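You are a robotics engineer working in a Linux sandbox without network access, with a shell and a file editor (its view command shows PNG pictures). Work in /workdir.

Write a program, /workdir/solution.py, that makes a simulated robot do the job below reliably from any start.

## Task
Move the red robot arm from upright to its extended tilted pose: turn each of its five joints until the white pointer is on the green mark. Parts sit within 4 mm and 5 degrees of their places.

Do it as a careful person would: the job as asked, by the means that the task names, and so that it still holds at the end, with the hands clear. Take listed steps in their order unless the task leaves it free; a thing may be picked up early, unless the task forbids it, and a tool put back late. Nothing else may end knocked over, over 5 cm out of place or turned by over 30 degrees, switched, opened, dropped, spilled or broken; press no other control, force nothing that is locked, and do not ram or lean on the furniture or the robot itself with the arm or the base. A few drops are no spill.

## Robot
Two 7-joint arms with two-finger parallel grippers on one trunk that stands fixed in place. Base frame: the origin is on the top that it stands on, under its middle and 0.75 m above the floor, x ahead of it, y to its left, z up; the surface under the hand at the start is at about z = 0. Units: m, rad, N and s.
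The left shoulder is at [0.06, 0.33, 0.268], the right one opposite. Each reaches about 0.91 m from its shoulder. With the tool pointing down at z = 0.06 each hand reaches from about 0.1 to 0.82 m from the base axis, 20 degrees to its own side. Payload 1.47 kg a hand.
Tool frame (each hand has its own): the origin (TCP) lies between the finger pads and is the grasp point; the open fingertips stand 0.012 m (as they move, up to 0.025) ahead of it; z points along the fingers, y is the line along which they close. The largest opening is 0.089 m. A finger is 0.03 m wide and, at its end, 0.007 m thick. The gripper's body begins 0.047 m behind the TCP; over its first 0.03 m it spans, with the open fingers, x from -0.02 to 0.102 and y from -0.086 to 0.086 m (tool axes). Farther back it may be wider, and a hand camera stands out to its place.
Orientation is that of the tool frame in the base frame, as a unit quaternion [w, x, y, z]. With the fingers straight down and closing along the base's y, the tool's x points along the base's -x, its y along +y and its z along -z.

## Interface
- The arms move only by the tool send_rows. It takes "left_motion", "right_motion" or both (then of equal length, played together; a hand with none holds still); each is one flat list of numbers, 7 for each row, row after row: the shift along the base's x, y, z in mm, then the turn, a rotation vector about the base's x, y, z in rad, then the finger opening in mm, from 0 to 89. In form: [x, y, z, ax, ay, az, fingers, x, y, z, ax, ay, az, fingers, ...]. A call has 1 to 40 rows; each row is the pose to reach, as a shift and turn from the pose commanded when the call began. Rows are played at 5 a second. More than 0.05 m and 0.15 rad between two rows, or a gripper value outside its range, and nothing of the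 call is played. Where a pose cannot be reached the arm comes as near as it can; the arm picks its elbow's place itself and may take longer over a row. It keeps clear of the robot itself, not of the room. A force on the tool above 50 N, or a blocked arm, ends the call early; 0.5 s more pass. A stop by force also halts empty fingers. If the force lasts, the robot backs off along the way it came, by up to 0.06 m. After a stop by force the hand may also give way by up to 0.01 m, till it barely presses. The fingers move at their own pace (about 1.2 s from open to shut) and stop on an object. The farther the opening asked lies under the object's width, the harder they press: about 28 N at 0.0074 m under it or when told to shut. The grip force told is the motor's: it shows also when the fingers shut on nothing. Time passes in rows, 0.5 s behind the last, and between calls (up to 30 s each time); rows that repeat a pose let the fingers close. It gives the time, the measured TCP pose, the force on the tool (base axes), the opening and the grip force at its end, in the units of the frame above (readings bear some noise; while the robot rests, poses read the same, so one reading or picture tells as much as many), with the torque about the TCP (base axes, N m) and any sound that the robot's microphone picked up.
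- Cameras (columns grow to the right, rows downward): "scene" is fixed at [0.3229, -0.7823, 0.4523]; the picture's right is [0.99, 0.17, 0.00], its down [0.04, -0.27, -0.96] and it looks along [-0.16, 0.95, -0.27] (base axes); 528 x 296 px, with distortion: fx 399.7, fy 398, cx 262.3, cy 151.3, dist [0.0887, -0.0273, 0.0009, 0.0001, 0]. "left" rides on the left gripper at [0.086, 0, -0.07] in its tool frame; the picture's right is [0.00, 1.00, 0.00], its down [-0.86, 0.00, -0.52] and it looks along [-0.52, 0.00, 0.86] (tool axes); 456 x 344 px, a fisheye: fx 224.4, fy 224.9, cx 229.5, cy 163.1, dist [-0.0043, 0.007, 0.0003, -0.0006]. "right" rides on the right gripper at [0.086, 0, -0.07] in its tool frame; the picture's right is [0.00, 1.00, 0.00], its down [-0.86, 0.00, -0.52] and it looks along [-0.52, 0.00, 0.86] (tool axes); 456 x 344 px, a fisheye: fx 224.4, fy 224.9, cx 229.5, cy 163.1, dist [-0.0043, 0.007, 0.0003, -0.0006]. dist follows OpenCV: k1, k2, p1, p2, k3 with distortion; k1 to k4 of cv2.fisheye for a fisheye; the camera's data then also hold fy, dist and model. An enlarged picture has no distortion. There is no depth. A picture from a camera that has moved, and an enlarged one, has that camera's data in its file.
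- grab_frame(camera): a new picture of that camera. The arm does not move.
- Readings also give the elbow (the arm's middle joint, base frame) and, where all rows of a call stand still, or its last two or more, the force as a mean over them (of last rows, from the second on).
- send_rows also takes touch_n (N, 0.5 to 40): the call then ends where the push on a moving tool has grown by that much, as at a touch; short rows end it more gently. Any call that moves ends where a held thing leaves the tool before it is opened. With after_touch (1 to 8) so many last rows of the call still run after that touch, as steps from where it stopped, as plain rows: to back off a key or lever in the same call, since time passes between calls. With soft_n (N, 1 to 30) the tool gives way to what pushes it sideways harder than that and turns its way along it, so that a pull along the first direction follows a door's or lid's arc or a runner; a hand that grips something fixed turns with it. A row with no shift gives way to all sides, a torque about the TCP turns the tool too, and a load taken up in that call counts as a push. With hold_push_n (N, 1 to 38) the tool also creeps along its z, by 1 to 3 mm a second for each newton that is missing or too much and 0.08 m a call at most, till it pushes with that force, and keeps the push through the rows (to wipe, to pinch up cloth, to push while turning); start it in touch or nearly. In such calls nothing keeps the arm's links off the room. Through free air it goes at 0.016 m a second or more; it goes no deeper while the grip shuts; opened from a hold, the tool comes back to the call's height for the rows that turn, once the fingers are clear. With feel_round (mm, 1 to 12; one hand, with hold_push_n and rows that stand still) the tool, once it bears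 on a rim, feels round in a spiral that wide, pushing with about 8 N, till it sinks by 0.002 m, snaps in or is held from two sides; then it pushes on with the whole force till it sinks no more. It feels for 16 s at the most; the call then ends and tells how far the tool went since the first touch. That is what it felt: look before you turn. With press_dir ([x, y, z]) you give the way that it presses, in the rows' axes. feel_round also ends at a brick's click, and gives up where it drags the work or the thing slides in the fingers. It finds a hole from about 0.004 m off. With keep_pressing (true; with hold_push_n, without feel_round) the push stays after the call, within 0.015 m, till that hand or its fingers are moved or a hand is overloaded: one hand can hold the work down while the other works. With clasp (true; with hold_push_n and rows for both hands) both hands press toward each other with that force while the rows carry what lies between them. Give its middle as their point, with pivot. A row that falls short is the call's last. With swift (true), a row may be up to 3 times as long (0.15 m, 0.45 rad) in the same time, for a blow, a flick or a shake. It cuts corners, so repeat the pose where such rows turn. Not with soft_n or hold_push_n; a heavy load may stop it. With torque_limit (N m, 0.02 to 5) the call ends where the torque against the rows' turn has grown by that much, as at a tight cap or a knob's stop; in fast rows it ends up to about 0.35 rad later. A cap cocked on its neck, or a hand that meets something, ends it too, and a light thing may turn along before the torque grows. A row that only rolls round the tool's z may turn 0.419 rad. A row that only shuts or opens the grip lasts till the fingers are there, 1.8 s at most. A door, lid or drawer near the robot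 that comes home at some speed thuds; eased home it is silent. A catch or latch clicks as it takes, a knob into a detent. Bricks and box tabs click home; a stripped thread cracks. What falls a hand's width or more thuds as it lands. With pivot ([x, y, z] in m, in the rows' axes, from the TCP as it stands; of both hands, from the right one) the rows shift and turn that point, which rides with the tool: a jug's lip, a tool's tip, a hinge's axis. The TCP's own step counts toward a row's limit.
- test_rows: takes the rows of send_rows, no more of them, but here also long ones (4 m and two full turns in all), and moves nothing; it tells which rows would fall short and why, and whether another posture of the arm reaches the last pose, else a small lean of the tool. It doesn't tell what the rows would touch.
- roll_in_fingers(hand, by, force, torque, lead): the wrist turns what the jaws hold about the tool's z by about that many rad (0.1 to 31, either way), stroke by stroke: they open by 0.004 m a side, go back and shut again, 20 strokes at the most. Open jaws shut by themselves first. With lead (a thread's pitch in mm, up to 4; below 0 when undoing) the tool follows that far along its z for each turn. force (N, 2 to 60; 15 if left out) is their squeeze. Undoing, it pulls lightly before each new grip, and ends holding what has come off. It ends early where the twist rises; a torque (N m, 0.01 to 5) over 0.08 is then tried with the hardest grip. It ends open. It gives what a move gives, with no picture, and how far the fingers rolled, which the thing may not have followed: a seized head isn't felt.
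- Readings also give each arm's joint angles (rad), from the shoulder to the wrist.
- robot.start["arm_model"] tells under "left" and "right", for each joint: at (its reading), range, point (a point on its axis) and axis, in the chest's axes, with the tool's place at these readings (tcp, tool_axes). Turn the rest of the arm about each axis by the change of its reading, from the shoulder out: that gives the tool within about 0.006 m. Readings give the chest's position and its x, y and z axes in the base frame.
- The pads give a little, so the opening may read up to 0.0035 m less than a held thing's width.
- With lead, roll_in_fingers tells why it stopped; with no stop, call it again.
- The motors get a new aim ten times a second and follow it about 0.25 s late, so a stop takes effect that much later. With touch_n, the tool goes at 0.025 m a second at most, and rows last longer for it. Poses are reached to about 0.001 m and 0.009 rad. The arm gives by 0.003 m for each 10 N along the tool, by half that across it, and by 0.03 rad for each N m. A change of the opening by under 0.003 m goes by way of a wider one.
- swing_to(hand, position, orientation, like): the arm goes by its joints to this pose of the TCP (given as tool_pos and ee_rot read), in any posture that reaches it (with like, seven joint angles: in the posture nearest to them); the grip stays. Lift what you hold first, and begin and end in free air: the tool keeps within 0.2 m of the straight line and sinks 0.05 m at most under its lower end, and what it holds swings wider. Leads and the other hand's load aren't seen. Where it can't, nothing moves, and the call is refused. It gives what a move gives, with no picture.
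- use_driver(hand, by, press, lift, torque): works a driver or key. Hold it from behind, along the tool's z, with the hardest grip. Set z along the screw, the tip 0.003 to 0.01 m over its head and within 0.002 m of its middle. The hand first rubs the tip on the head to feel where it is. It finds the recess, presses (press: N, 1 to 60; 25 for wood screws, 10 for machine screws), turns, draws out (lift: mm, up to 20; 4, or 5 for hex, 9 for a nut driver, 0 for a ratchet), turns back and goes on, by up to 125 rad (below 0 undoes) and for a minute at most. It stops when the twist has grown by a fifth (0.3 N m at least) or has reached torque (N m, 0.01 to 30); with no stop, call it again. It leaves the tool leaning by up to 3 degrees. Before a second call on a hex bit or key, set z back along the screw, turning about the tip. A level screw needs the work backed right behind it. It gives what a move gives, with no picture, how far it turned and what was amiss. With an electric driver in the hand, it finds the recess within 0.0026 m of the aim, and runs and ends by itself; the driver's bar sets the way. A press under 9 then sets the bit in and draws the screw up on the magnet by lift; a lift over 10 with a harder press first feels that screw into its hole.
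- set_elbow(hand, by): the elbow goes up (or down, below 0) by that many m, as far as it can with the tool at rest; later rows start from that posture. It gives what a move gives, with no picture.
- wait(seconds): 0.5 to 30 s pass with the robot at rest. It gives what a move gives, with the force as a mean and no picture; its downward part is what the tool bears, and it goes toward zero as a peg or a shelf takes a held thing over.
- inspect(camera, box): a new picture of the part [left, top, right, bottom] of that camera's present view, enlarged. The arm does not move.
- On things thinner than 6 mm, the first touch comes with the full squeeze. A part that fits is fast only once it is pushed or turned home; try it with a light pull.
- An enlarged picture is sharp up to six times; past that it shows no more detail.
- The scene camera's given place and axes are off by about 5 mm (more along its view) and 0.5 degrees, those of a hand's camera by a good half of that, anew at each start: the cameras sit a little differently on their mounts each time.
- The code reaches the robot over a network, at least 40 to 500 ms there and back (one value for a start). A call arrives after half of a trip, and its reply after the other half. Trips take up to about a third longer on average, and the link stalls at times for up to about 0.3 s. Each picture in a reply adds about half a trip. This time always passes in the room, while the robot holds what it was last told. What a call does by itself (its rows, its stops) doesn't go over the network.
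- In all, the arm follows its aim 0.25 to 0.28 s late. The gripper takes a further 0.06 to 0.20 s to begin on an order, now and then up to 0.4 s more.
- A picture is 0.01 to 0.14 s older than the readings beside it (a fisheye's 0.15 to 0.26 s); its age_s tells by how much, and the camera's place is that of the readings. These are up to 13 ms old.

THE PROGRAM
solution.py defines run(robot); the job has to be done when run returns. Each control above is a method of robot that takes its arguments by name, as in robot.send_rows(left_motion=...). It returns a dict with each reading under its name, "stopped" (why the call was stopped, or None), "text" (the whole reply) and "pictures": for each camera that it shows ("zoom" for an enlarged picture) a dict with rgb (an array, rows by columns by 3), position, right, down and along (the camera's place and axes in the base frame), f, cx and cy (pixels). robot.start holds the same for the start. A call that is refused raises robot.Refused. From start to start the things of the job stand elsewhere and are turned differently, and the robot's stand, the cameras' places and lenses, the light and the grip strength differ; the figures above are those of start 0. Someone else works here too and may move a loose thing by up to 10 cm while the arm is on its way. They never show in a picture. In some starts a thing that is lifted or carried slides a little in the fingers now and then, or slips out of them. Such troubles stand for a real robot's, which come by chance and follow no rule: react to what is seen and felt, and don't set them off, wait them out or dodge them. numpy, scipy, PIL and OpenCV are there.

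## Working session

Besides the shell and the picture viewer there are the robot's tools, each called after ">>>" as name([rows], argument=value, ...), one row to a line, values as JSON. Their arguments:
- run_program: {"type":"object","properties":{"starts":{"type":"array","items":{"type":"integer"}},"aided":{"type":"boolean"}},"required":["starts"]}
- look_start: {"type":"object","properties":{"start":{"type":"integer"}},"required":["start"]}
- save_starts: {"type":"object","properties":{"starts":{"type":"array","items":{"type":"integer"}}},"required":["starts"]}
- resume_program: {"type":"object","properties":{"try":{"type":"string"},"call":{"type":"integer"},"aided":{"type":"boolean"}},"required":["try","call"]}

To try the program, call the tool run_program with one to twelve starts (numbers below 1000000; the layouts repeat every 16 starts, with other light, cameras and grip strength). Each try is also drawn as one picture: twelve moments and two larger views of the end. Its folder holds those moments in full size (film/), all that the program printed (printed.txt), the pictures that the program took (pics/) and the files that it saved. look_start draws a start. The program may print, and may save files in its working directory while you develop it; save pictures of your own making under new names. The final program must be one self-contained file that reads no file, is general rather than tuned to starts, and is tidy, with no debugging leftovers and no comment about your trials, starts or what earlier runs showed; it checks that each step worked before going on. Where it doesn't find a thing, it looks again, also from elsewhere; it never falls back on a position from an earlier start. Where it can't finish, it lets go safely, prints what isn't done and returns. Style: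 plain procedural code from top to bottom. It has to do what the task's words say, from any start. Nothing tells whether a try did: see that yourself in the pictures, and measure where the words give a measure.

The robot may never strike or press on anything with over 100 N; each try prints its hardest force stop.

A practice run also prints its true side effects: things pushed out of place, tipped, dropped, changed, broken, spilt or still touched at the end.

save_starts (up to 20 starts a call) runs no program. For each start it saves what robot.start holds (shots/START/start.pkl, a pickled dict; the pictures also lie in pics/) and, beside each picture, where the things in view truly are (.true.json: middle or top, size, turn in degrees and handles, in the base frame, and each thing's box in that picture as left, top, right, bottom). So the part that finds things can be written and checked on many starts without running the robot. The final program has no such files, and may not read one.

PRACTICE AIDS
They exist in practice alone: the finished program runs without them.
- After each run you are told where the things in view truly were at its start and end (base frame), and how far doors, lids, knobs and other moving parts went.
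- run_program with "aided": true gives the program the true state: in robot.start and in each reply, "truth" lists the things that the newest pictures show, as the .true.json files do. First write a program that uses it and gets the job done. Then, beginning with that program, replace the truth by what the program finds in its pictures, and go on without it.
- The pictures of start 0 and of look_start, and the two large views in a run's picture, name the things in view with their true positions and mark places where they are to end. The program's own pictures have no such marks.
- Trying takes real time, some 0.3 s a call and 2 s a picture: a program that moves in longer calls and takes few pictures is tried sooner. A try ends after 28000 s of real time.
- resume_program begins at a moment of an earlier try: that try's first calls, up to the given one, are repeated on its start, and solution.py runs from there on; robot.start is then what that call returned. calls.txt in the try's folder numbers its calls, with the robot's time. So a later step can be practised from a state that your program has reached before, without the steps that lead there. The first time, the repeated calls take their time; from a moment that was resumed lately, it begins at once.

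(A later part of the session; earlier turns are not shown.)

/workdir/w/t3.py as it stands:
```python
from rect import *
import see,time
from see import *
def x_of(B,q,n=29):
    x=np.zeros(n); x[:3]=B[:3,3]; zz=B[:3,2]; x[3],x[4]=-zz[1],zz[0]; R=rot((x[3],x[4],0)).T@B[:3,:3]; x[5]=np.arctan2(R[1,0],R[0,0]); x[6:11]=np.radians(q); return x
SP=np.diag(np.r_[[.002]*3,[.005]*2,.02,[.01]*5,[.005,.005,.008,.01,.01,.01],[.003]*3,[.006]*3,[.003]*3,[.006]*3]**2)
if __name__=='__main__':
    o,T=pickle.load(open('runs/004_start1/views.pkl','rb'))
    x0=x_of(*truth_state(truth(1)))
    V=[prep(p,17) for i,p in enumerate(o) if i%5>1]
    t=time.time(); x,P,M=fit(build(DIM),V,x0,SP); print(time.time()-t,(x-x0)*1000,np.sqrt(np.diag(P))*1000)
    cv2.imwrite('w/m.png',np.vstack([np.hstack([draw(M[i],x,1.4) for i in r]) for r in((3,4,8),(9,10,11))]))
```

```bash
cd /workdir; sed -n 760,1190p w/main.py; cat w/dev.py
```

```text
# ---------------------------------------------------------------- planning

def rank_paths(job, paths, states, opening, costs):
    """Try tool paths (one pose for each state of the red arm) with both arms; the clear ones, best first."""
    seeds = np.array([(a, b, c, 2, 0, 1.5, roll) for a, b, c in ((.9, -.4, -.3), (1.6, -.9, -.8), (.2, -.3, .7)) for roll in (-2, 0, 2)])
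    options = []
    for hand in HANDS:
        arm = job['arms'][hand]
        which = np.repeat(np.arange(len(paths)), len(seeds))
        first, reached = solve(arm, paths[which, 0], np.tile(seeds, (len(paths), 1)), 22)
        reached &= roomy(arm, first)
        distinct = np.unique(np.c_[which, np.round(first / .5)][reached], axis=0, return_index=True)[1]
        which, first = which[reached][distinct], first[reached][distinct]
        now, gap, spare = first, np.full(len(which), np.inf), np.full(len(which), np.inf)
        for step, x in enumerate(states):
            if not len(which):
                break
            now, reached = solve(arm, paths[which, step], now, 4)
            gap = np.minimum(gap, clearance(job, hand, now, opening, x))
            spare = np.minimum(spare, np.minimum(now - arm['limits'][:, 0], arm['limits'][:, 1] - now).min(1))
            keep = reached & (gap > 0) & (spare > .03)
            which, first, now, gap, spare = (v[keep] for v in (which, first, now, gap, spare))
        for k, start, room, slack in zip(which, first, gap, spare):
            cost = costs[k] - 25 * min(room, .025) - 1.5 * min(slack, .4) + .06 * abs(start - posture(job, hand)).max()
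            cost += .15 * abs(start[[0, 2, 4]] - seeds[0, [0, 2, 4]]).sum() + .15 * (hand != job['hand'])
            options.append(dict(cost=cost, hand=hand, index=k, posture=start, pose=paths[k, 0], room=room))
    return sorted(options, key=lambda option: option['cost'])


def grip_pose(centre, closing, approach, back, flip):
    closing = np.array(closing) * flip
    pose = np.eye(4)
    pose[:3] = np.c_[np.cross(closing, approach), closing, approach, np.array(centre) - back * approach]
    return pose


def grips_for(joint):
    """Families of grips (link, width, extra cost, tool poses in the link's frame) by which a joint can be turned."""
    def leaning(axis, degrees, approach=(0, 0, -1)):
        return rot(np.radians(degrees) * np.array(axis)) @ approach

    forearm = [grip_pose((.063, .0234, 0), (0, 1, 0), leaning((0, 1, 0), lean), .008, flip)
               for lean in (-30, -20, -10, 0, 10, 20, 30) for flip in (1, -1)]
    upper = [grip_pose((0, side, .13), (1, 0, 0), leaning((1, 0, 0), lean), .008, flip)
             for side, lean in ((-.009, 0), (-.015, 0), (-.013, 15), (-.015, 30), (-.016, 45)) for flip in (1, -1)]
    claw = {}
    for width, closing, rear in ((.044, (0, 1, 0), .008), (.021, (0, 0, 1), .0135)):
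        claw[width] = []
        for face, lean, flip in itertools.product((1, -1), (-45, -30, -15, 0, 15, 30, 45), (1, -1)):
            c, s = np.cos(np.radians(lean)), np.sin(np.radians(lean))
            approach = c * face * np.cross(closing, (1, 0, 0)) - [s, 0, 0]
            over_disc = lean < 0 and width < .034
            centre = (rear + ((.015 - .0135 * s) / c if over_disc else .015 * c + max(.016 * s, 0)), 0, 0)
            claw[width].append(grip_pose(centre, closing, approach, .008, flip))
    if joint in (0, 2):
        return [(FORE, .018, 0, forearm)]
    if joint == 1:
        return [(UPPER, .0425, 0, upper), (FORE, .018, 2, forearm)]
    return [(CLAW, width, 0, poses) for width, poses in claw.items()]


def sweep(x, joint, goal, step):
    count = int(abs(goal - x[6 + joint]) / step) + 2
    return [changed(x, 6 + joint, angle) for angle in np.linspace(x[6 + joint], goal, count)]


def plan_turn(job, x, joint, goal):
    """The ways to turn one joint to an angle, best first."""
    states = sweep(x, joint, goal, np.radians(9))
    if min(red_clearance(job, state) for state in sweep(x, joint, goal, np.radians(3))) < min(job['gap'], red_clearance(job, x) - .002):
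        return []
    options = []
    for link, width, extra, grips in grips_for(joint):
        held = np.array([link_frames(state)[link] @ np.array(grips) for state in states])
        paths = np.swapaxes(np.array([*(backed(held[0], HOVER * t) for t in (1, .6, .3)), *held,
                                      *(backed(held[-1], HOVER * t) for t in (.3, .6, 1))]), 0, 1)
        lean = np.arccos(np.clip(-paths[..., 2, 2].min(1), -1, 1))
        usable = np.flatnonzero(lean < np.radians(75))
        if len(usable):
            squareness = np.array([abs(grips[k][0, 2]) if link != UPPER else abs(grips[k][1, 2]) for k in usable])
            for option in rank_paths(job, paths[usable], [x] * 3 + states + states[-1:] * 3, width + .026,
                                     extra + lean[usable] ** 2 + .4 * squareness):
                options.append(dict(option, link=link, width=width, grip=grips[usable[option['index']]]))
    return sorted(options, key=lambda option: option['cost'])


def next_goal(job, x, joint, aside=0):
    """A long turn is made in equal stages, with a new grip for each."""
    error = job['marks'][joint] + aside - x[6 + joint]
    return x[6 + joint] + error / max(1, np.ceil(abs(error) / np.radians(55 if joint == 4 else 70)))


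def plan_order(job, x, joints, dead):
    """An order of turns, each of them possible, that puts these joints on their marks; None if there is none."""
    if not joints:
        return []
    for joint in joints:
        goal = next_goal(job, x, joint)
        after = changed(x, 6 + joint, goal)
        key = tuple(np.round(after[JOINTS], 2))
        if key not in dead and plan_turn(job, x, joint, goal):
            rest = plan_order(job, after, [k for k in joints if abs(job['marks'][k] - after[6 + k]) > 1e-6], dead)
            if rest is not None:
                return [joint] + rest
            dead.add(key)
    return None


def plan_steps(job, aim):
    """The turns (joint, angle beside its mark) that finish the job; one joint may have to go out of the way first."""
    x = job['x']
    for limit, job['gap'] in ((aim, .008), (ACCEPT, .008), (aim, 0), (ACCEPT, 0)):
        order = plan_order(job, x, joints_off(job, limit), set())
        if order is not None:
            return [(joint, 0) for joint in order]
    for joint, aside in ((0, .5), (0, -.5), (1, .45), (2, -.6)):
        goal = next_goal(job, x, joint, aside)
        if plan_turn(job, x, joint, goal):
            rest = [k for k in joints_off(job, aim) if k != joint] + [joint]
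            order = plan_order(job, changed(x, 6 + joint, goal), rest, set())
            if order is not None:
                return [(joint, aside)] + [(k, 0) for k in order]
    raise GiveUp('there is no room to turn the remaining joints')


def pushed(x, push, distance):
    """Where the base goes when its drum is pushed: it slides, and turns about its middle."""
    lever = np.cross(push['spot'], push['way'])[2] / .08
    slide = distance / (1 + lever ** 2)
    x = changed(x, slice(0, 3), x[:3] + rot((0, 0, x[5])) @ push['way'] * slide)
    return changed(x, 5, x[5] + slide * lever / .08)


def push_pose(x, push, gap, height=0):
    """The shut fingers, leaning, with their leading corner so far from the push's spot on the drum."""
    way = rot((0, 0, x[5])) @ push['way']
    tool = grip_pose(np.zeros(3), np.cross(way, (0, 0, -1)), np.array((0, 0, -1)), 0, 1)
    tool = tool @ frame((0, 0, push['twist'])) @ frame((0, -push['lean'], 0)) @ frame((0, 0, push['flip']))
    corners = carry(tool, np.array([(u, v, .027) for u in (-.015, .015) for v in (-.007, .007)]))
    inward = -rot((0, 0, x[5])) @ push['spot']
    leading = corners[(corners @ inward).argmax()]
    tool[:3, 3] = carry(link_frames(x)[BASE], push['spot'][None])[0] - leading - gap * way
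    tool[2, 3] += height + leading[2] - corners[:, 2].min()
    return tool


def plan_push(job):
    """Small pushes that give the finished pose more room, best first; none toward us, over the edge of its support."""
    x, pushes = job['x'], []
    for angle, slant in itertools.product(np.radians(np.arange(0, 360, 15)), (0, -.4, .4)):
        push = dict(spot=rot((0, 0, angle + slant)) @ (-.055, 0, .021), way=rot((0, 0, angle))[:, 0])
        tried = []
        for distance in np.arange(.008, .04, .005):
            after = pushed(x, push, distance)
            total = job['pushed'] + after - x
            if (np.linalg.norm(total[:2]) < .038 and abs(total[5]) < .33 and after[0] - x[0] > -.2 * distance
                    and red_clearance(job, after) > min(.006, red_clearance(job, x))):
                tried.append((min(goal_room(job, after), ROOM + .01) - .3 * distance, distance))
        if tried and max(tried)[0] > goal_room(job, x):
            pushes.append(dict(push, merit=max(tried)[0], distance=min(max(tried)[1], .028)))
    for push in sorted(pushes, key=lambda push: -push['merit'])[:20]:
        after = pushed(x, push, push['distance'])
        ways = [dict(push, twist=twist, lean=lean, flip=flip)
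                for twist in (0, -.4, .4, -.8, .8) for lean in (.45, .7) for flip in (0, np.pi)]
        paths = [[push_pose(x, way, .01, height) for height in (.1, .05, 0)] + [push_pose(after, way, .01)] for way in ways]
        costs = [(abs(way['twist']) + way['lean']) / 2 for way in ways]
        for option in rank_paths(job, np.array(paths), [x, x, x, after], 0, costs)[:1]:
            yield dict(option, **ways[option['index']])


def plan_view(job, wanted, earlier):
    """Camera poses on the dials' side that show the wanted dials well and differ from the earlier ones."""
    x, frames = job['x'], link_frames(job['x'])
    centre = placed(frames, [TURRET, FORE], np.array([(0, 0, .11), (.07, 0, 0)])).mean(0)
    spots = []
    for joint in wanted:
        unseen = job['dials'][joint][1] < .5
        if job['glimpsed'][joint]:
            near = abs(SCALES[joint] - job['marks'][joint]) < np.radians(MARK_HALVES[joint] + 3)
            unseen = unseen & near if (unseen & near).any() else near
        spots.append(dial_points(x, joint, SCALES[joint][unseen | ~unseen.any()][::2]).reshape(-1, 3))
    poses, costs = [], []
    for around, above in itertools.product((-50, -25, 0, 20, 40, 60), (25, 40, 55, 70)):
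        a, b = np.radians(around), np.radians(above)
        out = frames[TURRET, :3, :3] @ [-np.sin(a) * np.cos(b), np.cos(a) * np.cos(b), np.sin(b)]
        side = np.cross(out, [0, 0, 1]) / np.cos(b)
        side /= np.linalg.norm(side)
        shown = sum((cast(frames, centre + .3 * out, points)[0] > .999).mean() for points in spots)
        cost = .5 * abs(a) + 1.2 * abs(b - .6) - 3 * shown + sum(10 * max(0, out @ old - .8) for old in earlier)
        for distance, nod, roll in itertools.product((.27, .33), (.15, -.1), (0, -.6, .6)):
            camera = np.eye(4)
            camera[:3] = np.c_[side, np.cross(-out, side), -out, centre + distance * out]
            poses.append(camera @ frame((0, 0, roll)) @ frame((-nod, 0, 0)))
            costs.append(cost + .3 * abs(roll) + 4 * abs(distance - .29) + .2 * (nod < 0))
    tools = np.array(poses) @ np.linalg.inv(job['mounts']['left'])
    for batch in np.array_split(np.argsort(costs), 5):
        options = rank_paths(job, tools[batch, None], [x], .089, np.array(costs)[batch])
        distinct = {option['index']: option for option in options[::-1] if option['room'] > .012}
        for option in sorted(distinct.values(), key=lambda option: option['cost'])[:4]:
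            yield dict(option, out=-poses[batch[option['index']]][:3, 2])


# ---------------------------------------------------------------- the job

def begin(robot):
    job = dict(robot=robot, now=robot.start, arms={hand: arm_model(robot.start, hand) for hand in HANDS}, mounts={},
               hand=None, parked={}, holding=None, give=GIVE.copy(), dice=np.random.default_rng(0), misses=0, gap=.008,
               x=changed(np.zeros(SIZE), JOINTS, UPRIGHT), found=False, turned=None, pushed=np.zeros(SIZE),
               dials=[np.zeros((2, len(scale))) for scale in SCALES], marks=UPRIGHT.copy(),
               glimpsed=np.zeros(5, bool), read=np.zeros(5, bool))
    job['aim'] = {hand: tool_pose(job, hand) for hand in HANDS}
    for camera in CAMERAS:
        pose = camera_frame(dict(robot.start['pictures'][camera], camera=camera), job['x'])
        job['mounts'][camera] = pose if camera == 'scene' else np.linalg.inv(job['aim'][camera]) @ pose
    scene, hand = [.005, .005, .009, .009, .009, .009], [.003, .003, .006, .005, .005, .005]
    job['spread'] = np.diag(np.r_[[.002] * 6, .03, [.01] * 4, scene, hand, hand] ** 2)
    return job


def draw_back_hands(job):
    """Take the hands out between the red arm below and the lamp above, then up to their parking places."""
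    for hand in sorted(HANDS, key=lambda hand: -abs(job['aim'][hand][1, 3])):
        x, y, _ = job['aim'][hand][:3, 3]
        aside = .3 if hand == 'left' else -.3
        poses = [changed(job['aim'][hand], (slice(3), 3), place) for place in ((x, y, .345), (.26, aside, .345), (.26, aside, .45))]
        if not (move(job, hand, poses, .089) and swing(job, hand, PARK, chain(job['arms'][hand], PARK[None])[2][0])):
            raise GiveUp(f'the {hand} hand could not be drawn back')
        job['parked'][hand] = posture(job, hand)


def find_red_arm(job):
    """Look from the parking places, and if need be from further in, one hand at a time."""
    for hand in HANDS:
        park(job, hand)
    job['now'] = job['robot'].wait(seconds=.5)
    if refind(job, [take(job, camera) for camera in CAMERAS]):
        return
    for inward, hand in itertools.product((.15, .28), HANDS):
        parked = job['aim'][hand]
        reached = move(job, hand, [changed(parked, (1, 3), parked[1, 3] - np.sign(parked[1, 3]) * inward)], .089)
        job['now'] = job['robot'].wait(seconds=.5)
        found = refind(job, [take(job, camera) for camera in CAMERAS])
        if not (move(job, hand, [parked], .089) and reached):
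            raise GiveUp(f'the {hand} hand was stopped on its way')
        if found:
            return
    raise GiveUp('the red arm was not found')


def errors(job):
    return job['marks'] - job['x'][JOINTS]


def joints_off(job, limit):
    return [joint for joint in (4, 0, 3, 1, 2) if abs(errors(job)[joint]) > limit]


def survey(job, known, least):
    """Look at the dials from at least so many places, and on until each mark is 'glimpsed' or fully 'read'."""
    earlier, good = [], 0
    for _ in range(least + 4):
        wanted = np.flatnonzero(~job[known] | (np.sqrt(np.diag(job['spread'])[JOINTS]) > np.radians(1.3)))
        if good >= least and not len(wanted):
            break
        for option in plan_view(job, wanted, earlier):
            if bring(job, option, .089):
                earlier.append(option['out'])
                if look(job, option['hand']):
                    good += 1
                else:
                    find_red_arm(job)
                break
    if least and not good:
        raise GiveUp('there was no clear view of the dials')


def let_go(job):
    """Open the fingers and draw them back off the red arm."""
    if job['holding']:
        hand, opening = job['holding']
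        set_fingers(job, hand, opening)
        goal = backed(job['aim'][hand], HOVER)
        if not (move(job, hand, [goal], opening, touch_n=12) or move(job, hand, [goal], opening + .012, touch_n=20)):
            raise GiveUp(f'the {hand} hand is caught on the red arm')
        job['holding'] = None


def push_base(job, push):
    """Slide the base a little with the shut fingers, take them back the way they came and look."""
    hand = push['hand']
    if not (bring(job, push, 0) and look(job, hand, job['x'][:3])):
        return find_red_arm(job)
    x, above, beside = job['x'], push_pose(job['x'], push, .01, .1), push_pose(job['x'], push, .01)
    if np.linalg.norm(above[:3, 3] - push['pose'][:3, 3]) > .012 or job['now'][hand + '_opening'] > .005:
        return
    way_back = [above]
    if move(job, hand, [above, beside], 0, touch_n=6):
        move(job, hand, [push_pose(x, push, -push['distance'] - .004)], 0, touch_n=30)
        gone = np.linalg.norm(job['aim'][hand][:3, 3] - beside[:3, 3])
        job['x'], way_back = pushed(x, push, max(gone - .014, 0)), [beside, above]
    if not move(job, hand, way_back, 0):
        raise GiveUp(f'the {hand} hand is caught beside the base')
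    loosen(job, .008, .01)
    if not look(job, hand, job['x'][:3]):
        find_red_arm(job)
    job['pushed'] += job['x'] - x
    job['pushed'][5] = np.angle(np.exp(1j * job['pushed'][5]))


def make_room(job):
    """Where the finished pose would touch our own mast or columns, shift the base by as little as clears them.

    The base's rim is easier to reach with the turret on its mark, so that turn is returned if it should come first.
    """
    x, failures = job['x'], 0
    if goal_room(job, x) < ROOM and 0 in joints_off(job, ACCEPT) and plan_turn(job, x, 0, next_goal(job, x, 0)):
        return [(0, 0)]
    for _ in range(5):
        before = goal_room(job, job['x'])
        option = next(itertools.islice(plan_push(job), failures, None), None) if before < ROOM else None
        if option is None:
            break
        push_base(job, option)
        failures += goal_room(job, job['x']) < before + .002
    return []


def turn_joint(job, joint, aside):
    """Grip the link behind a joint, turn it toward its mark, let go and look; True if it went as planned."""
    options = plan_turn(job, job['x'], joint, next_goal(job, job['x'], joint, aside))
    distinct = {(option['hand'], option['link'], option['width'], option['index']): option for option in options[::-1]}
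    for option in sorted(distinct.values(), key=lambda option: option['cost'])[job['dice'].integers(job['misses'] + 1):][:6]:
        hand, opening = option['hand'], option['width'] + .026
        if not bring(job, option, opening):
            continue
        planned = backed(option['pose'], -HOVER)[:3, 3]
        if not look(job, hand, planned):
            find_red_arm(job)
            return False
        x = job['x']
        start, goal = x[6 + joint], next_goal(job, x, joint, aside)
        way = np.sign(goal - start)
        held = [link_frames(state)[option['link']] @ option['grip']
                for state in sweep(x, joint, goal + way * job['give'][joint], np.radians(4))]
        if np.linalg.norm(held[0][:3, 3] - planned) > .012:
            return False
        rows = rows_for(job['aim'][hand], [held[0], *held[1::2], held[-1], backed(held[-1], HOVER)], opening)
        if 'every row is in reach' not in job['robot'].test_rows(**{hand + '_motion': rows})['text']:
            continue

        if not move(job, hand, [backed(held[0], HOVER * .9)], opening):
            return False
        if abs(job['now'][hand + '_opening'] - opening) > .003:
            set_fingers(job, hand, opening)
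        job['holding'] = hand, opening
        gripped = move(job, hand, [held[0]], opening, touch_n=8)
        if gripped:
            set_fingers(job, hand, 0)
            gripped = abs(job['now'][hand + '_opening'] - option['width']) < .006
        finished = gripped and move(job, hand, held[1:], 0, touch_n=20)
        if gripped:
            turned = np.linalg.norm(difference(held[0], job['aim'][hand])[1])
            job.update(x=changed(x, 6 + joint, goal if finished else start + way * turned), turned=(joint, start))
        let_go(job)

        loosen(job, .003, np.radians(1 + 3 * np.eye(5)[joint]))
        if not look(job, hand, backed(job['aim'][hand], -HOVER)[:3, 3]):
            find_red_arm(job)
        job['turned'] = None
        short = way * (goal - job['x'][6 + joint])
        if finished and abs(short) < np.radians(6):
            job['give'][joint] = np.clip(job['give'][joint] + .5 * short, 0, np.radians(5))
        return finished and abs(short) < np.radians(6)
    return False


def set_pose(job):
    """Turn the joints one by one until a fresh look at the dials shows all pointers on their marks."""
    survey(job, 'glimpsed', 2)
    steps, checked = [], False
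    for turns in range(26):
        aim = AIM if turns < 16 else ACCEPT
        steps = [(joint, aside) for joint, aside in steps if joint in joints_off(job, aim)]
        if not steps and joints_off(job, aim):
            steps = make_room(job) or plan_steps(job, aim)
        if steps:
            joint, aside = steps.pop(0)
            done = turn_joint(job, joint, aside)
            job['misses'], checked = 0 if done else job['misses'] + 1, False
            if done and not job['read'][joint]:
                survey(job, 'read', 0)
            unfinished = joint in joints_off(job, aim) and (joint, 0) not in steps
            if not done or unfinished:
                steps = []
        elif not checked:
            survey(job, 'read', 1)
            checked = True
        else:
            return


def run(robot):
    job = begin(robot)
    try:
        draw_back_hands(job)
        find_red_arm(job)
        set_pose(job)
    except (GiveUp, robot.Refused) as reason:
        print('Stopped:', reason)
    try:
        let_go(job)
        for hand in HANDS:
            park(job, hand)
    except (GiveUp, robot.Refused) as reason:
        print('The hands are not clear:', reason)
    for name, error, glimpsed in zip(JOINT_NAMES, errors(job), job['glimpsed']):
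        if not glimpsed:
            print(f'Not done: the green mark of the {name} was not found.')
        elif abs(error) > ACCEPT:
            print(f'Not done: the {name} is {np.degrees(abs(error)):.0f} degrees off its mark.')
        else:
            print(f'The {name} is on its mark, {np.degrees(abs(error)):.1f} degrees from the middle.')
"dev wrapper: logs what main does, next to the truth when aided"
import sys,time,pickle,copy,traceback
sys.path.insert(0,'/workdir/w')
import numpy as np
from lib import truth_state
from t3 import x_of
import main as M
np.set_printoptions(precision=1,suppress=True,linewidth=220)
T={}; LOG=[]
def true_x():
    try: return x_of(*truth_state(T),29)
    except Exception as e: return None
class Proxy:
    def __init__(s,r):
        s.r=r; s.start=r.start; s.Refused=r.Refused; s.n=0; s.note(r.start)
    def note(s,r):
        for t in r.get('truth',[]) or []: T[t['name']]=t
    def __getattr__(s,name):
        f=getattr(s.r,name)
        def call(**kw):
            s.n+=1
            try: r=f(**kw)
            except s.Refused as e:
                print('   #%d %s REFUSED %s'%(s.n,name,e)); raise
            s.note(r)
            if name in('send_rows','swing_to'):
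                h=kw.get('hand') or ('left' if 'left_motion' in kw else 'right')
                extra=''
                if name=='swing_to' and 'like' in kw: extra='like-miss %.2f'%abs(np.array(r[h+'_joint angles'])-kw['like']).max()
                else: extra='rows %d'%(len(kw[h+'_motion'])//7)
                print('   #%d t%.0f %s %s %s F%s open %s q%s %s'%(s.n,r['clock'],name,h,r[h+'_tool_pos'],r[h+'_ft_force'],r[h+'_opening'],np.array(r[h+'_joint angles']),extra), ('STOP '+str(r['stopped'])) if r['stopped'] else '', r['text'][r['text'].find('short')-60:][:200] if 'short' in r['text'] else '')
            if name=='set_elbow': print('   #%d set_elbow'%s.n,kw,np.array(r[kw['hand']+'_joint angles']))
            if name=='test_rows': print('   #%d test'%s.n,{k:v for k,v in r.items() if k not in('pictures',)} if 0 else r['text'][:300].replace('\n',' '))
            return r
        return call
def show(x): return 'b %s tilt %s yaw %.1f q %s'%(x[:3]*1000,np.degrees(x[3:5]),np.degrees(x[5]),np.degrees(x[6:11]))
def wrap(name,after):
    f=getattr(M,name)
    def g(*a,**k):
        t=time.process_time(); r=f(*a,**k); after(r,time.process_time()-t,*a,**k); return r
    setattr(M,name,g)
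def pack(w):
    import cv2
    if 'packed' not in w: w['packed']=dict({k:v for k,v in w.items() if k not in('image','rgb')},png=cv2.imencode('.jpg',w['rgb'],[cv2.IMWRITE_JPEG_QUALITY,98,cv2.IMWRITE_JPEG_SAMPLING_FACTOR,cv2.IMWRITE_JPEG_SAMPLING_FACTOR_444])[1])
    return w['packed']
def a_fit(r,dt,views,prior,spread,reaches):
    print('  fit %d views reach %.3f agree %s of %s ok %s %.1fs'%(len(views),reaches[0],r['agree'].astype(int),r['total'].astype(int),M.plausible(r),dt))
    LOG.append(dict(views=[pack(w) for w in views],prior=prior.copy(),spread=spread.copy(),reaches=reaches,x=r['x'].copy(),true=true_x(),ok=M.plausible(r)))
def a_look(r,dt,job,*a,**k):
    x=job['x']; print('LOOK',r,show(x),'marks',np.degrees(job['marks']),job['glimpsed']*1+job['read'],'sd',np.degrees(np.sqrt(np.diag(job['spread'])[6:11])))
    t=true_x()
    if t is not None:
        d=x-t; d[5]=(d[5]+np.pi)%(2*np.pi)-np.pi
        print('  TRUE',show(t),'| err',show(d),'tip',1000*(M.link_frames(x)[5][:3,3]-M.link_frames(t)[5][:3,3]))
def install():
    wrap('fit',a_fit); wrap('look',a_look); wrap('find_red_arm',a_look)
    wrap('plan_steps',lambda r,dt,job,aim: print('ORDER',' '.join('%d%s'%(j,'*' if a else '') for j,a in r),'room %.0f'%(1000*M.goal_room(job,job['x']))))
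    wrap('push_base',lambda r,dt,job,o: print('PUSH',o['hand'],o['spot']*1000,o['way'],'%.3f'%o['distance'],'total',job['pushed'][:2]*1000,'%.1f'%np.degrees(job['pushed'][5]),'room %.0f'%(1000*M.goal_room(job,job['x']))))
    cr=M.clear_routes
    def routes(job,hand,target,care):
        if care<1: print('  care',care)
        return cr(job,hand,target,care)
    M.clear_routes=routes
    f=M.turn_joint
    def tj(job,joint,*a,**k):
        print('TURN',joint,'error %.1f'%np.degrees(M.errors(job)[joint])); r=f(job,joint,*a,**k); print('TURNED',joint,r,np.degrees(M.errors(job))); return r
    M.turn_joint=tj
def run(robot):
    install(); p=Proxy(robot); t0=time.time(); out=sys.stdout; sys.stdout=open('log.txt','w',buffering=1)
    try: M.run(p)
    finally:
        pickle.dump(LOG,open('log.pkl','wb')); print('cpu %.0f wall %.0f'%(time.process_time(),time.time()-t0))
        sys.stdout=out; txt=open('log.txt').read().splitlines()
        print('\n'.join(l[:170] for l in txt if 'STOP' in l or 'REFUSED' in l or 'False' in l and not l.startswith('  fit') or l.startswith(('ORDER','PUSH')) or 'like-miss' in l and float(l.split('like-miss')[1].split()[0])>.25 or l.startswith(('Not','Stopped','The hands','cpu')))[-900:]); print([l for l in txt if l.startswith('LOOK')][-1:])
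```

>>> run_program(starts=[12,6,4,5], aided=true)

```text
start 12: the program ran to its end; ended at 341 s after 194 calls; force stops 0; side effects: none; picture: runs/012_start12/film.png
truly, at the start (base frame, m): robot arm middle [0.161, -0.013, 0.05], turned 71.0 degrees; gripper middle [0.225, -0.178, 0.271], turned to -0.0 degrees (shut -30.0, open 150.0); wrist middle [0.205, -0.134, 0.271], turned to -0.2 degrees (shut -90.0, open 60.0); forearm middle [0.191, -0.054, 0.271], turned to -0.3 degrees (shut -30.0, open 80.0); monitor middle [0.574, -0.023, 0.347], turned to 0.0 degrees (shut -12.0, open 12.0); monitor power button middle [0.552, -0.252, 0.213], slid to -0.0 (shut 0.0, open 0.002); upper arm middle [0.149, -0.014, 0.208], turned to -0.5 degrees (shut -70.0, open 25.0); upper door latch middle [0.379, -0.415, 0.184], turned to 0.0 degrees (shut 0.0, open 90.0); ctrl key middle [0.421, 0.121, 0.03], slid to -0.0 (shut 0.0, open 0.004); function key middle [0.421, 0.097, 0.03], slid to -0.0 (shut 0.0, open 0.004); shift key middle [0.44, 0.111, 0.032], slid to -0.0 (shut 0.0, open 0.004); caps lock key middle [0.459, 0.116, 0.033], slid to -0.0 (shut 0.0, open 0.004); alt key middle [0.421, 0.073, 0.03], slid to -0.0 (shut 0.0, open 0.004); letter z key middle [0.44, 0.08, 0.032], slid to -0.0 (shut 0.0, open 0.004); letter a key middle [0.459, 0.09, 0.033], slid to -0.0 (shut 0.0, open 0.004); tab key middle [0.478, 0.118, 0.035], slid to -0.0 (shut 0.0, open 0.004)
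truly, at the end (base frame, m): robot arm middle [0.155, 0.01, 0.049], turned 78.0 degrees; upper door latch middle [0.379, -0.415, 0.184], turned to 0.0 degrees (shut 0.0, open 90.0); wrist middle [0.103, -0.186, 0.266], turned to -55.8 degrees (shut -90.0, open 60.0); gripper middle [0.096, -0.222, 0.234], turned to 89.8 degrees (shut -30.0, open 150.0); forearm middle [0.139, -0.119, 0.26], turned to 49.5 degrees (shut -30.0, open 80.0); monitor power button middle [0.552, -0.252, 0.213], slid to -0.0 (shut 0.0, open 0.002)
truly, parts that move: gripper turns from -30 (shut) to 150 (open) degrees: -0 at the start, -0.4 to 90.6 on the way, 89.8 at the end; wrist turns from -90 (shut) to 60 (open) degrees: -0.2 at the start, -55.8 to -0.2 on the way, -55.8 at the end; forearm turns from -30 (shut) to 80 (open) degrees: -0.3 at the start, -1 to 49.5 on the way, 49.5 at the end; monitor turns from -12 (shut) to 12 (open) degrees: 0 at the start, 0 to 0 on the way, 0 at the end; monitor power button slides from 0 (shut) to 2 (open) mm: -0 at the start, -0 to -0 on the way, -0 at the end; upper arm turns from -70 (shut) to 25 (open) degrees: -0.5 at the start, -34.4 to -0.5 on the way, -34.4 at the end; upper door latch turns from 0 (shut) to 90 (open) degrees: 0 at the start, 0 to 0 on the way, 0 at the end; ctrl key slides from 0 (shut) to 4 (open) mm: -0 at the start, -0 to -0 on the way, -0 at the end
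   #9 t30 swing_to left [0.1338, 0.1706, 0.5124] F[-0.3, -0.5, 0.6] open 0.089 q[ 0.6 -1.  -0.3  2.3  0.8  1.9  2. ] like-miss 0.56  
PUSH left [43.4 33.8 21. ] [-1.  -0.3  0. ] 0.028 total [-5.3 18.8] 5.7 room 6
PUSH left [43.4 33.8 21. ] [-1.  -0.3  0. ] 0.013 total [-7.  23.6] 7.2 room 11
ORDER 4 4 3 1 2 room 11
cpu 65 wall 299
['LOOK True b [157.8  10.8  15.4] tilt [ 0.2 -3.4] yaw 257.7 q [  0.5 -34.4  49.4 -55.4  89.7] marks [  0.  -34.5  49.5 -54.5  90. ] [2 2 2 2 2] sd [0.4 0.2 0.2 0.3 1.1]']

start 6: the program ran to its end; ended at 235 s after 164 calls; force stops 0; side effects: none; picture: runs/012_start6/film.png
truly, at the start (base frame, m): robot arm middle [0.221, 0.024, 0.05], turned -171.0 degrees; gripper middle [0.325, 0.17, 0.269], turned to 0.0 degrees (shut -30.0, open 150.0); wrist middle [0.295, 0.132, 0.269], turned to -0.2 degrees (shut -90.0, open 60.0); forearm middle [0.231, 0.082, 0.269], turned to -0.4 degrees (shut -30.0, open 80.0); upper arm middle [0.218, 0.023, 0.208], turned to -0.6 degrees (shut -70.0, open 25.0); monitor middle [0.624, -0.073, 0.347], turned to 0.0 degrees (shut -12.0, open 12.0); arm turret middle [0.234, 0.012, 0.12], turned to 44.4 degrees (shut -100.0, open 100.0); system key middle [0.472, -0.144, 0.03], slid to -0.0 (shut 0.0, open 0.004); right alt key middle [0.472, -0.12, 0.03], slid to -0.0 (shut 0.0, open 0.004); menu key middle [0.472, -0.168, 0.03], slid to -0.0 (shut 0.0, open 0.004); right ctrl key middle [0.472, -0.191, 0.03], slid to -0.0 (shut 0.0, open 0.004); slash key middle [0.491, -0.141, 0.032], slid to -0.0 (shut 0.0, open 0.004); dot key middle [0.491, -0.122, 0.032], slid to -0.0 (shut 0.0, open 0.004); comma key middle [0.491, -0.103, 0.032], slid to -0.0 (shut 0.0, open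 0.004); right shift key middle [0.491, -0.177, 0.032], slid to -0.0 (shut 0.0, open 0.004); letter m key middle [0.491, -0.084, 0.032], slid to -0.0 (shut 0.0, open 0.004)
truly, at the end (base frame, m): robot arm middle [0.221, 0.024, 0.05], turned -171.0 degrees; upper door latch middle [0.429, -0.465, 0.184], turned to 0.0 degrees (shut 0.0, open 90.0); forearm middle [0.338, 0.064, 0.265], turned to 50.6 degrees (shut -30.0, open 80.0); wrist middle [0.412, 0.052, 0.277], turned to -55.7 degrees (shut -90.0, open 60.0); monitor power button middle [0.602, -0.303, 0.213], slid to -0.0 (shut 0.0, open 0.002); gripper middle [0.45, 0.056, 0.247], turned to 92.1 degrees (shut -30.0, open 150.0); upper arm middle [0.256, 0.028, 0.197], turned to -34.5 degrees (shut -70.0, open 25.0)
truly, parts that move: gripper turns from -30 (shut) to 150 (open) degrees: 0 at the start, -0.3 to 92.2 on the way, 92.1 at the end; wrist turns from -90 (shut) to 60 (open) degrees: -0.2 at the start, -55.7 to 0.3 on the way, -55.7 at the end; forearm turns from -30 (shut) to 80 (open) degrees: -0.4 at the start, -0.7 to 50.6 on the way, 50.6 at the end; upper arm turns from -70 (shut) to 25 (open) degrees: -0.6 at the start, -34.5 to -0.6 on the way, -34.5 at the end; monitor turns from -12 (shut) to 12 (open) degrees: 0 at the start, 0 to 0 on the way, 0 at the end; arm turret turns from -100 (shut) to 100 (open) degrees: 44.4 at the start, -0.7 to 44.6 on the way, -0.7 at the end; system key slides from 0 (shut) to 4 (open) mm: -0 at the start, -0 to -0 on the way, -0 at the end; right alt key slides from 0 (shut) to 4 (open) mm: -0 at the start, -0 to -0 on the way, -0 at the end
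ORDER 4 4 0 3 1 2 room 225
cpu 51 wall 226
['LOOK True b [223.   24.4  15.4] tilt [ 0.3 -1.5] yaw 8.6 q [ -0.4 -34.6  50.9 -55.6  91.5] marks [  0.  -35.   50.5 -54.   91. ] [2 2 2 2 2] sd [0.3 0.2 0.2 0.3 1.2]']

start 4: the program ran to its end; ended at 283 s after 155 calls; force stops 0; side effects: none; picture: runs/012_start4/film.png
truly, at the start (base frame, m): robot arm middle [0.227, 0.045, 0.05], turned 10.0 degrees; forearm middle [0.208, -0.014, 0.268], turned to -0.4 degrees (shut -30.0, open 80.0); upper arm middle [0.221, 0.045, 0.209], turned to -0.8 degrees (shut -70.0, open 25.0); wrist middle [0.145, -0.066, 0.265], turned to -0.2 degrees (shut -90.0, open 60.0); monitor middle [0.624, 0.027, 0.347], turned to 0.0 degrees (shut -12.0, open 12.0); gripper middle [0.117, -0.105, 0.263], turned to -0.0 degrees (shut -30.0, open 150.0); monitor power button middle [0.602, -0.203, 0.213], slid to -0.0 (shut 0.0, open 0.002); ctrl key middle [0.471, 0.171, 0.03], slid to -0.0 (shut 0.0, open 0.004); function key middle [0.471, 0.147, 0.03], slid to -0.0 (shut 0.0, open 0.004); shift key middle [0.49, 0.161, 0.032], slid to -0.0 (shut 0.0, open 0.004); caps lock key middle [0.509, 0.166, 0.033], slid to -0.0 (shut 0.0, open 0.004); alt key middle [0.471, 0.123, 0.03], slid to -0.0 (shut 0.0, open 0.004); letter z key middle [0.49, 0.13, 0.032], slid to -0.0 (shut 0.0, open 0.004); tab key middle [0.528, 0.168, 0.035], slid to -0.0 (shut 0.0, open 0.004); letter a key middle [0.509, 0.14, 0.033], slid to -0.0 (shut 0.0, open 0.004); arm turret middle [0.21, 0.056, 0.119], turned to 45.7 degrees (shut -100.0, open 100.0)
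truly, at the end (base frame, m): robot arm middle [0.238, 0.034, 0.05], turned 18.0 degrees; wrist middle [0.143, 0.002, 0.359], turned to -53.5 degrees (shut -90.0, open 60.0); forearm middle [0.204, 0.0, 0.312], turned to 51.1 degrees (shut -30.0, open 80.0); gripper middle [0.098, -0.014, 0.355], turned to 91.3 degrees (shut -30.0, open 150.0); upper arm middle [0.232, 0.035, 0.209], turned to -0.9 degrees (shut -70.0, open 25.0); arm turret middle [0.23, 0.052, 0.12], turned to 1.5 degrees (shut -100.0, open 100.0); lamp head middle [0.434, -0.198, 0.678], turned to 0.0 degrees (shut -25.0, open 25.0); monitor middle [0.624, 0.027, 0.347], turned to 0.0 degrees (shut -12.0, open 12.0); mounting plate middle [0.305, 0.015, 0.008], turned -91.0 degrees
truly, parts that move: forearm turns from -30 (shut) to 80 (open) degrees: -0.4 at the start, -1.1 to 51.1 on the way, 51.1 at the end; upper arm turns from -70 (shut) to 25 (open) degrees: -0.8 at the start, -0.9 to -0.8 on the way, -0.9 at the end; wrist turns from -90 (shut) to 60 (open) degrees: -0.2 at the start, -53.5 to 0.5 on the way, -53.5 at the end; monitor turns from -12 (shut) to 12 (open) degrees: 0 at the start, 0 to 0 on the way, 0 at the end; gripper turns from -30 (shut) to 150 (open) degrees: -0 at the start, -0.4 to 91.7 on the way, 91.3 at the end; monitor power button slides from 0 (shut) to 2 (open) mm: -0 at the start, -0 to -0 on the way, -0 at the end; ctrl key slides from 0 (shut) to 4 (open) mm: -0 at the start, -0 to -0 on the way, -0 at the end; function key slides from 0 (shut) to 4 (open) mm: -0 at the start, -0 to -0 on the way, -0 at the end
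PUSH right [ 21.4 -50.7  21. ] [0. 1. 0.] 0.028 total [ 11.  -11.7] 8.6 room 25
ORDER 4 4 3 2 1 room 25
Stopped: the right arm found no clear way back
The hands are not clear: the right arm found no clear way back
Not done: the shoulder is 34 degrees off its mark.
cpu 68 wall 263
['LOOK True b [240.1  34.2  14.9] tilt [-0.1 -1.6] yaw 198.4 q [  1.7  -1.3  51.6 -53.3  91.4] marks [  0.  -35.   50.  -54.   91.5] [2 2 2 2 2] sd [0.5 0.3 0.3 0.5 1.2]']

start 5: the program ran to its end; ended at 315 s after 188 calls; force stops 0; side effects: none; picture: runs/012_start5/film.png
truly, at the start (base frame, m): robot arm middle [0.272, 0.004, 0.051], turned 86.0 degrees; wrist middle [0.36, -0.096, 0.27], turned to -0.1 degrees (shut -90.0, open 60.0); forearm middle [0.325, -0.022, 0.271], turned to -0.4 degrees (shut -30.0, open 80.0); gripper middle [0.391, -0.133, 0.27], turned to -0.0 degrees (shut -30.0, open 150.0); upper arm middle [0.271, 0.004, 0.21], turned to -0.0 degrees (shut -70.0, open 25.0); arm turret middle [0.257, -0.008, 0.121], turned to 45.0 degrees (shut -100.0, open 100.0); monitor middle [0.624, 0.027, 0.347], turned to 0.0 degrees (shut -12.0, open 12.0); upper door latch middle [0.429, -0.365, 0.184], turned to 0.0 degrees (shut 0.0, open 90.0); ctrl key middle [0.471, 0.171, 0.03], slid to -0.0 (shut 0.0, open 0.004); function key middle [0.471, 0.147, 0.03], slid to -0.0 (shut 0.0, open 0.004); alt key middle [0.471, 0.123, 0.03], slid to -0.0 (shut 0.0, open 0.004); shift key middle [0.49, 0.161, 0.032], slid to -0.0 (shut 0.0, open 0.004); letter z key middle [0.49, 0.13, 0.032], slid to -0.0 (shut 0.0, open 0.004); caps lock key middle [0.509, 0.166, 0.033], slid to -0.0 (shut 0.0, open 0.004); letter x key middle [0.49, 0.111,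 0.032], slid to -0.0 (shut 0.0, open 0.004); letter a key middle [0.509, 0.14, 0.033], slid to -0.0 (shut 0.0, open 0.004)
truly, at the end (base frame, m): robot arm middle [0.272, 0.004, 0.051], turned 86.0 degrees; wrist middle [0.26, -0.196, 0.268], turned to -55.9 degrees (shut -90.0, open 60.0); gripper middle [0.256, -0.232, 0.235], turned to 91.3 degrees (shut -30.0, open 150.0); forearm middle [0.286, -0.124, 0.261], turned to 48.5 degrees (shut -30.0, open 80.0); upper door latch middle [0.429, -0.365, 0.184], turned to 0.0 degrees (shut 0.0, open 90.0); upper arm middle [0.268, -0.035, 0.198], turned to -34.6 degrees (shut -70.0, open 25.0)
truly, parts that move: wrist turns from -90 (shut) to 60 (open) degrees: -0.1 at the start, -58.4 to 0.7 on the way, -55.9 at the end; forearm turns from -30 (shut) to 80 (open) degrees: -0.4 at the start, -1.2 to 48.5 on the way, 48.5 at the end; gripper turns from -30 (shut) to 150 (open) degrees: -0 at the start, -0 to 91.6 on the way, 91.3 at the end; upper arm turns from -70 (shut) to 25 (open) degrees: -0 at the start, -34.6 to 0.5 on the way, -34.6 at the end; arm turret turns from -100 (shut) to 100 (open) degrees: 45 at the start, -0 to 45 on the way, 0.2 at the end; monitor turns from -12 (shut) to 12 (open) degrees: 0 at the start, 0 to 0 on the way, 0 at the end; upper door latch turns from 0 (shut) to 90 (open) degrees: 0 at the start, 0 to 0 on the way, 0 at the end; ctrl key slides from 0 (shut) to 4 (open) mm: -0 at the start, -0 to -0 on the way, -0 at the end
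ORDER 4 4 0 3 1 2 room 147
ORDER 3 1 2 room 149
cpu 56 wall 268
['LOOK True b [271.3   3.7  16.2] tilt [ 0.1 -0.1] yaw 265.8 q [  0.5 -34.6  48.7 -56.   91.4] marks [  0.5 -35.   50.  -54.5  90.5] [2 2 2 2 2] sd [0.3 0.2 0.3 0.5 1.3]']
```

```bash
cd /workdir; cat w/lg.py; grep -v '^  fit' runs/012_start4/log.txt | tail -60 | cut -c1-230
```

```text
import sys,re
f=sys.argv[1]; a=int(sys.argv[2]); b=int(sys.argv[3]); n=0; mode=sys.argv[4] if len(sys.argv)>4 else ''
for l in open(f'/workdir/runs/{f}/log.txt'):
    m=re.match(r'\s+#(\d+)',l)
    if m: n=int(m.group(1))
    if a<=n<=b:
        l=l.strip()
        if l.startswith('fit') and ('True' in l or 'f' not in mode) or 'every row' in l: continue
        if l.startswith('TRUE'):
            if 't' in mode: print('  '+re.sub(r' +',' ',l.split('|')[0]))
            continue
        if l.startswith('LOOK'): l=l.split(' sd')[0] if 'm' in mode else l.split(' marks')[0]
        if 'swing_to' in l and 's' not in mode and 'STOP' not in l and 'REF' not in l: continue
        if 'q' not in mode: l=re.sub(r' q\[[^]]*\]','',l)
        print(re.sub(r' +',' ',l).replace('send_rows ','')[:230])
   #123 t220 send_rows right [0.0728, -0.0236, 0.2021] F[-1.8, 1.0, 1.1] open 0.0195 q[ 1.2 -0.8  0.6  2.8 -0.1  0.9 -1.8] rows 14  
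   #124 t222 send_rows right [0.0728, -0.0236, 0.202] F[0.4, -0.4, -0.1] open 0.0471 q[ 1.2 -0.8  0.6  2.8 -0.1  0.9 -1.8] rows 1  
   #125 t225 send_rows right [0.0485, -0.0331, 0.2569] F[0.0, 0.0, 0.1] open 0.0476 q[ 1.2 -0.8  0.6  2.6 -0.   1.1 -1.8] rows 3  
LOOK True b [240.3  33.9  14.6] tilt [-0.  -1.5] yaw 198.5 q [  1.2  -1.1  -0.4 -53.7  91.3] marks [  0.  -35.   50.  -52.5  91.5] [2 2 2 2 2] sd [0.4 0.3 0.3 0.6 0.9]
  TRUE b [239.1  34.   15.1] tilt [-0.  -1.6] yaw -161.6 q [  1.2  -0.9  -1.1 -53.3  91.3] | err b [ 1.2 -0.1 -0.5] tilt [0. 0.] yaw 0.0 q [ 0.  -0.2  0.7 -0.4 -0. ] tip [ 0.9 -0.5  0.7]
TURNED 3 True [ -1.2 -33.9  50.4   1.2   0.2]
TURN 2 error 50.4
   #131 t232 swing_to right [0.0483, -0.033, 0.3793] F[0.0, 0.1, 0.2] open 0.0474 q[ 1.2 -0.8  0.5  2.3 -0.1  1.4 -1.9] like-miss 0.02  
   #132 t234 swing_to right [0.1874, -0.0064, 0.3338] F[-0.7, -0.6, 0.1] open 0.0474 q[ 0.8 -0.4  0.3  2.1  0.2  1.5 -2.4] like-miss 0.00  
LOOK True b [240.   33.9  14.8] tilt [-0.1 -1.6] yaw 198.4 q [  1.3  -1.2  -0.5 -53.5  91.3] marks [  0.  -35.   50.  -53.5  91.5] [2 2 2 2 2] sd [0.3 0.2 0.2 0.4 0.9]
  TRUE b [239.1  34.   15.1] tilt [-0.  -1.6] yaw -161.6 q [  1.2  -0.9  -1.1 -53.3  91.3] | err b [ 0.9 -0.1 -0.3] tilt [-0.  0.] yaw -0.0 q [ 0.1 -0.3  0.6 -0.2 -0. ] tip [ 0.4 -0.4  0.5]
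   #138 test every row is in reach
   #139 t240 send_rows right [0.186, -0.0072, 0.3276] F[0.8, -0.2, 0.7] open 0.0441 q[ 0.8 -0.4  0.3  2.1  0.2  1.5 -2.4] rows 1  
   #140 t243 send_rows right [0.1806, -0.0093, 0.273] F[-0.3, -0.6, 0.4] open 0.0441 q[ 0.8 -0.4  0.3  2.3  0.2  1.4 -2.4] rows 3  
   #141 t245 send_rows right [0.1804, -0.0088, 0.2729] F[1.3, 3.3, -0.6] open 0.0178 q[ 0.8 -0.4  0.3  2.3  0.2  1.4 -2.4] rows 1  
   #142 t248 send_rows right [0.2062, -0.0005, 0.3205] F[-1.8, -2.8, -7.2] open 0.0178 q[ 0.7  0.3  0.1  1.6  0.5  2.2 -2.6] rows 14  
   #143 t251 send_rows right [0.2059, -0.0003, 0.3205] F[0.3, 0.2, 0.3] open 0.0437 q[ 0.7  0.3  0.1  1.6  0.5  2.2 -2.6] rows 1  
   #144 t254 send_rows right [0.2542, 0.018, 0.3512] F[0.4, -1.3, 0.2] open 0.0437 q[ 0.7  0.5  0.1  1.3  0.5  2.3 -2.5] rows 3  
LOOK True b [240.1  34.2  14.9] tilt [-0.1 -1.6] yaw 198.4 q [  1.7  -1.3  51.6 -53.3  91.4] marks [  0.  -35.   50.  -54.   91.5] [2 2 2 2 2] sd [0.5 0.3 0.3 0.5 1.2]
  TRUE b [238.9  34.   15. ] tilt [-0.  -1.5] yaw -161.5 q [  1.5  -0.9  51.1 -53.5  91.3] | err b [ 1.2  0.2 -0.1] tilt [-0.1 -0.1] yaw -0.0 q [ 0.2 -0.4  0.5  0.2  0.1] tip [-0.1  0.1 -0. ]
TURNED 2 True [ -1.7 -33.7  -1.6  -0.7   0.1]
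TURN 1 error -33.7
  care 0.6
  care 0.6
  care 0.3
  care 0
   #150 t266 send_rows right [0.2546, 0.0169, 0.4219] F[-1.0, -0.2, -0.6] open 0.0437 q[ 0.7  0.5  0.2  1.   0.6  2.5 -2.3] rows 3  
  care 0.6
  care 0.6
  care 0.3
  care 0
   #151 t270 send_rows right [0.2545, 0.0165, 0.4504] F[-0.6, -0.1, 0.0] open 0.0437 q[ 0.7  0.6  0.2  0.8  0.7  2.6 -2.2] rows 2  
  care 0.6
  care 0.6
  care 0.3
  care 0
   #152 t273 send_rows right [0.2546, 0.0165, 0.4498] F[-0.1, -0.3, 0.4] open 0.0437 q[ 0.7  0.6  0.2  0.8  0.7  2.6 -2.2] rows 1  
Stopped: the right arm found no clear way back
  care 0.6
  care 0.6
  care 0.3
  care 0
   #153 t276 send_rows right [0.2546, 0.0165, 0.4498] F[0.2, -0.3, 0.1] open 0.0437 q[ 0.7  0.6  0.2  0.8  0.7  2.6 -2.2] rows 1  
  care 0.6
  care 0.6
  care 0.3
  care 0
   #154 t280 send_rows right [0.2546, 0.0165, 0.4498] F[0.0, 0.3, -1.1] open 0.0437 q[ 0.7  0.6  0.2  0.8  0.7  2.6 -2.2] rows 1  
  care 0.6
  care 0.6
  care 0.3
  care 0
   #155 t283 send_rows right [0.2546, 0.0165, 0.4498] F[-0.2, -0.2, 0.5] open 0.0437 q[ 0.7  0.6  0.2  0.8  0.7  2.6 -2.2] rows 1  
The hands are not clear: the right arm found no clear way back
The turret is on its mark, 1.7 degrees from the middle.
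Not done: the shoulder is 34 degrees off its mark.
The elbow is on its mark, 1.6 degrees from the middle.
The wrist is on its mark, 0.7 degrees from the middle.
The claw roll is on its mark, 0.1 degrees from the middle.
cpu 68 wall 263
```

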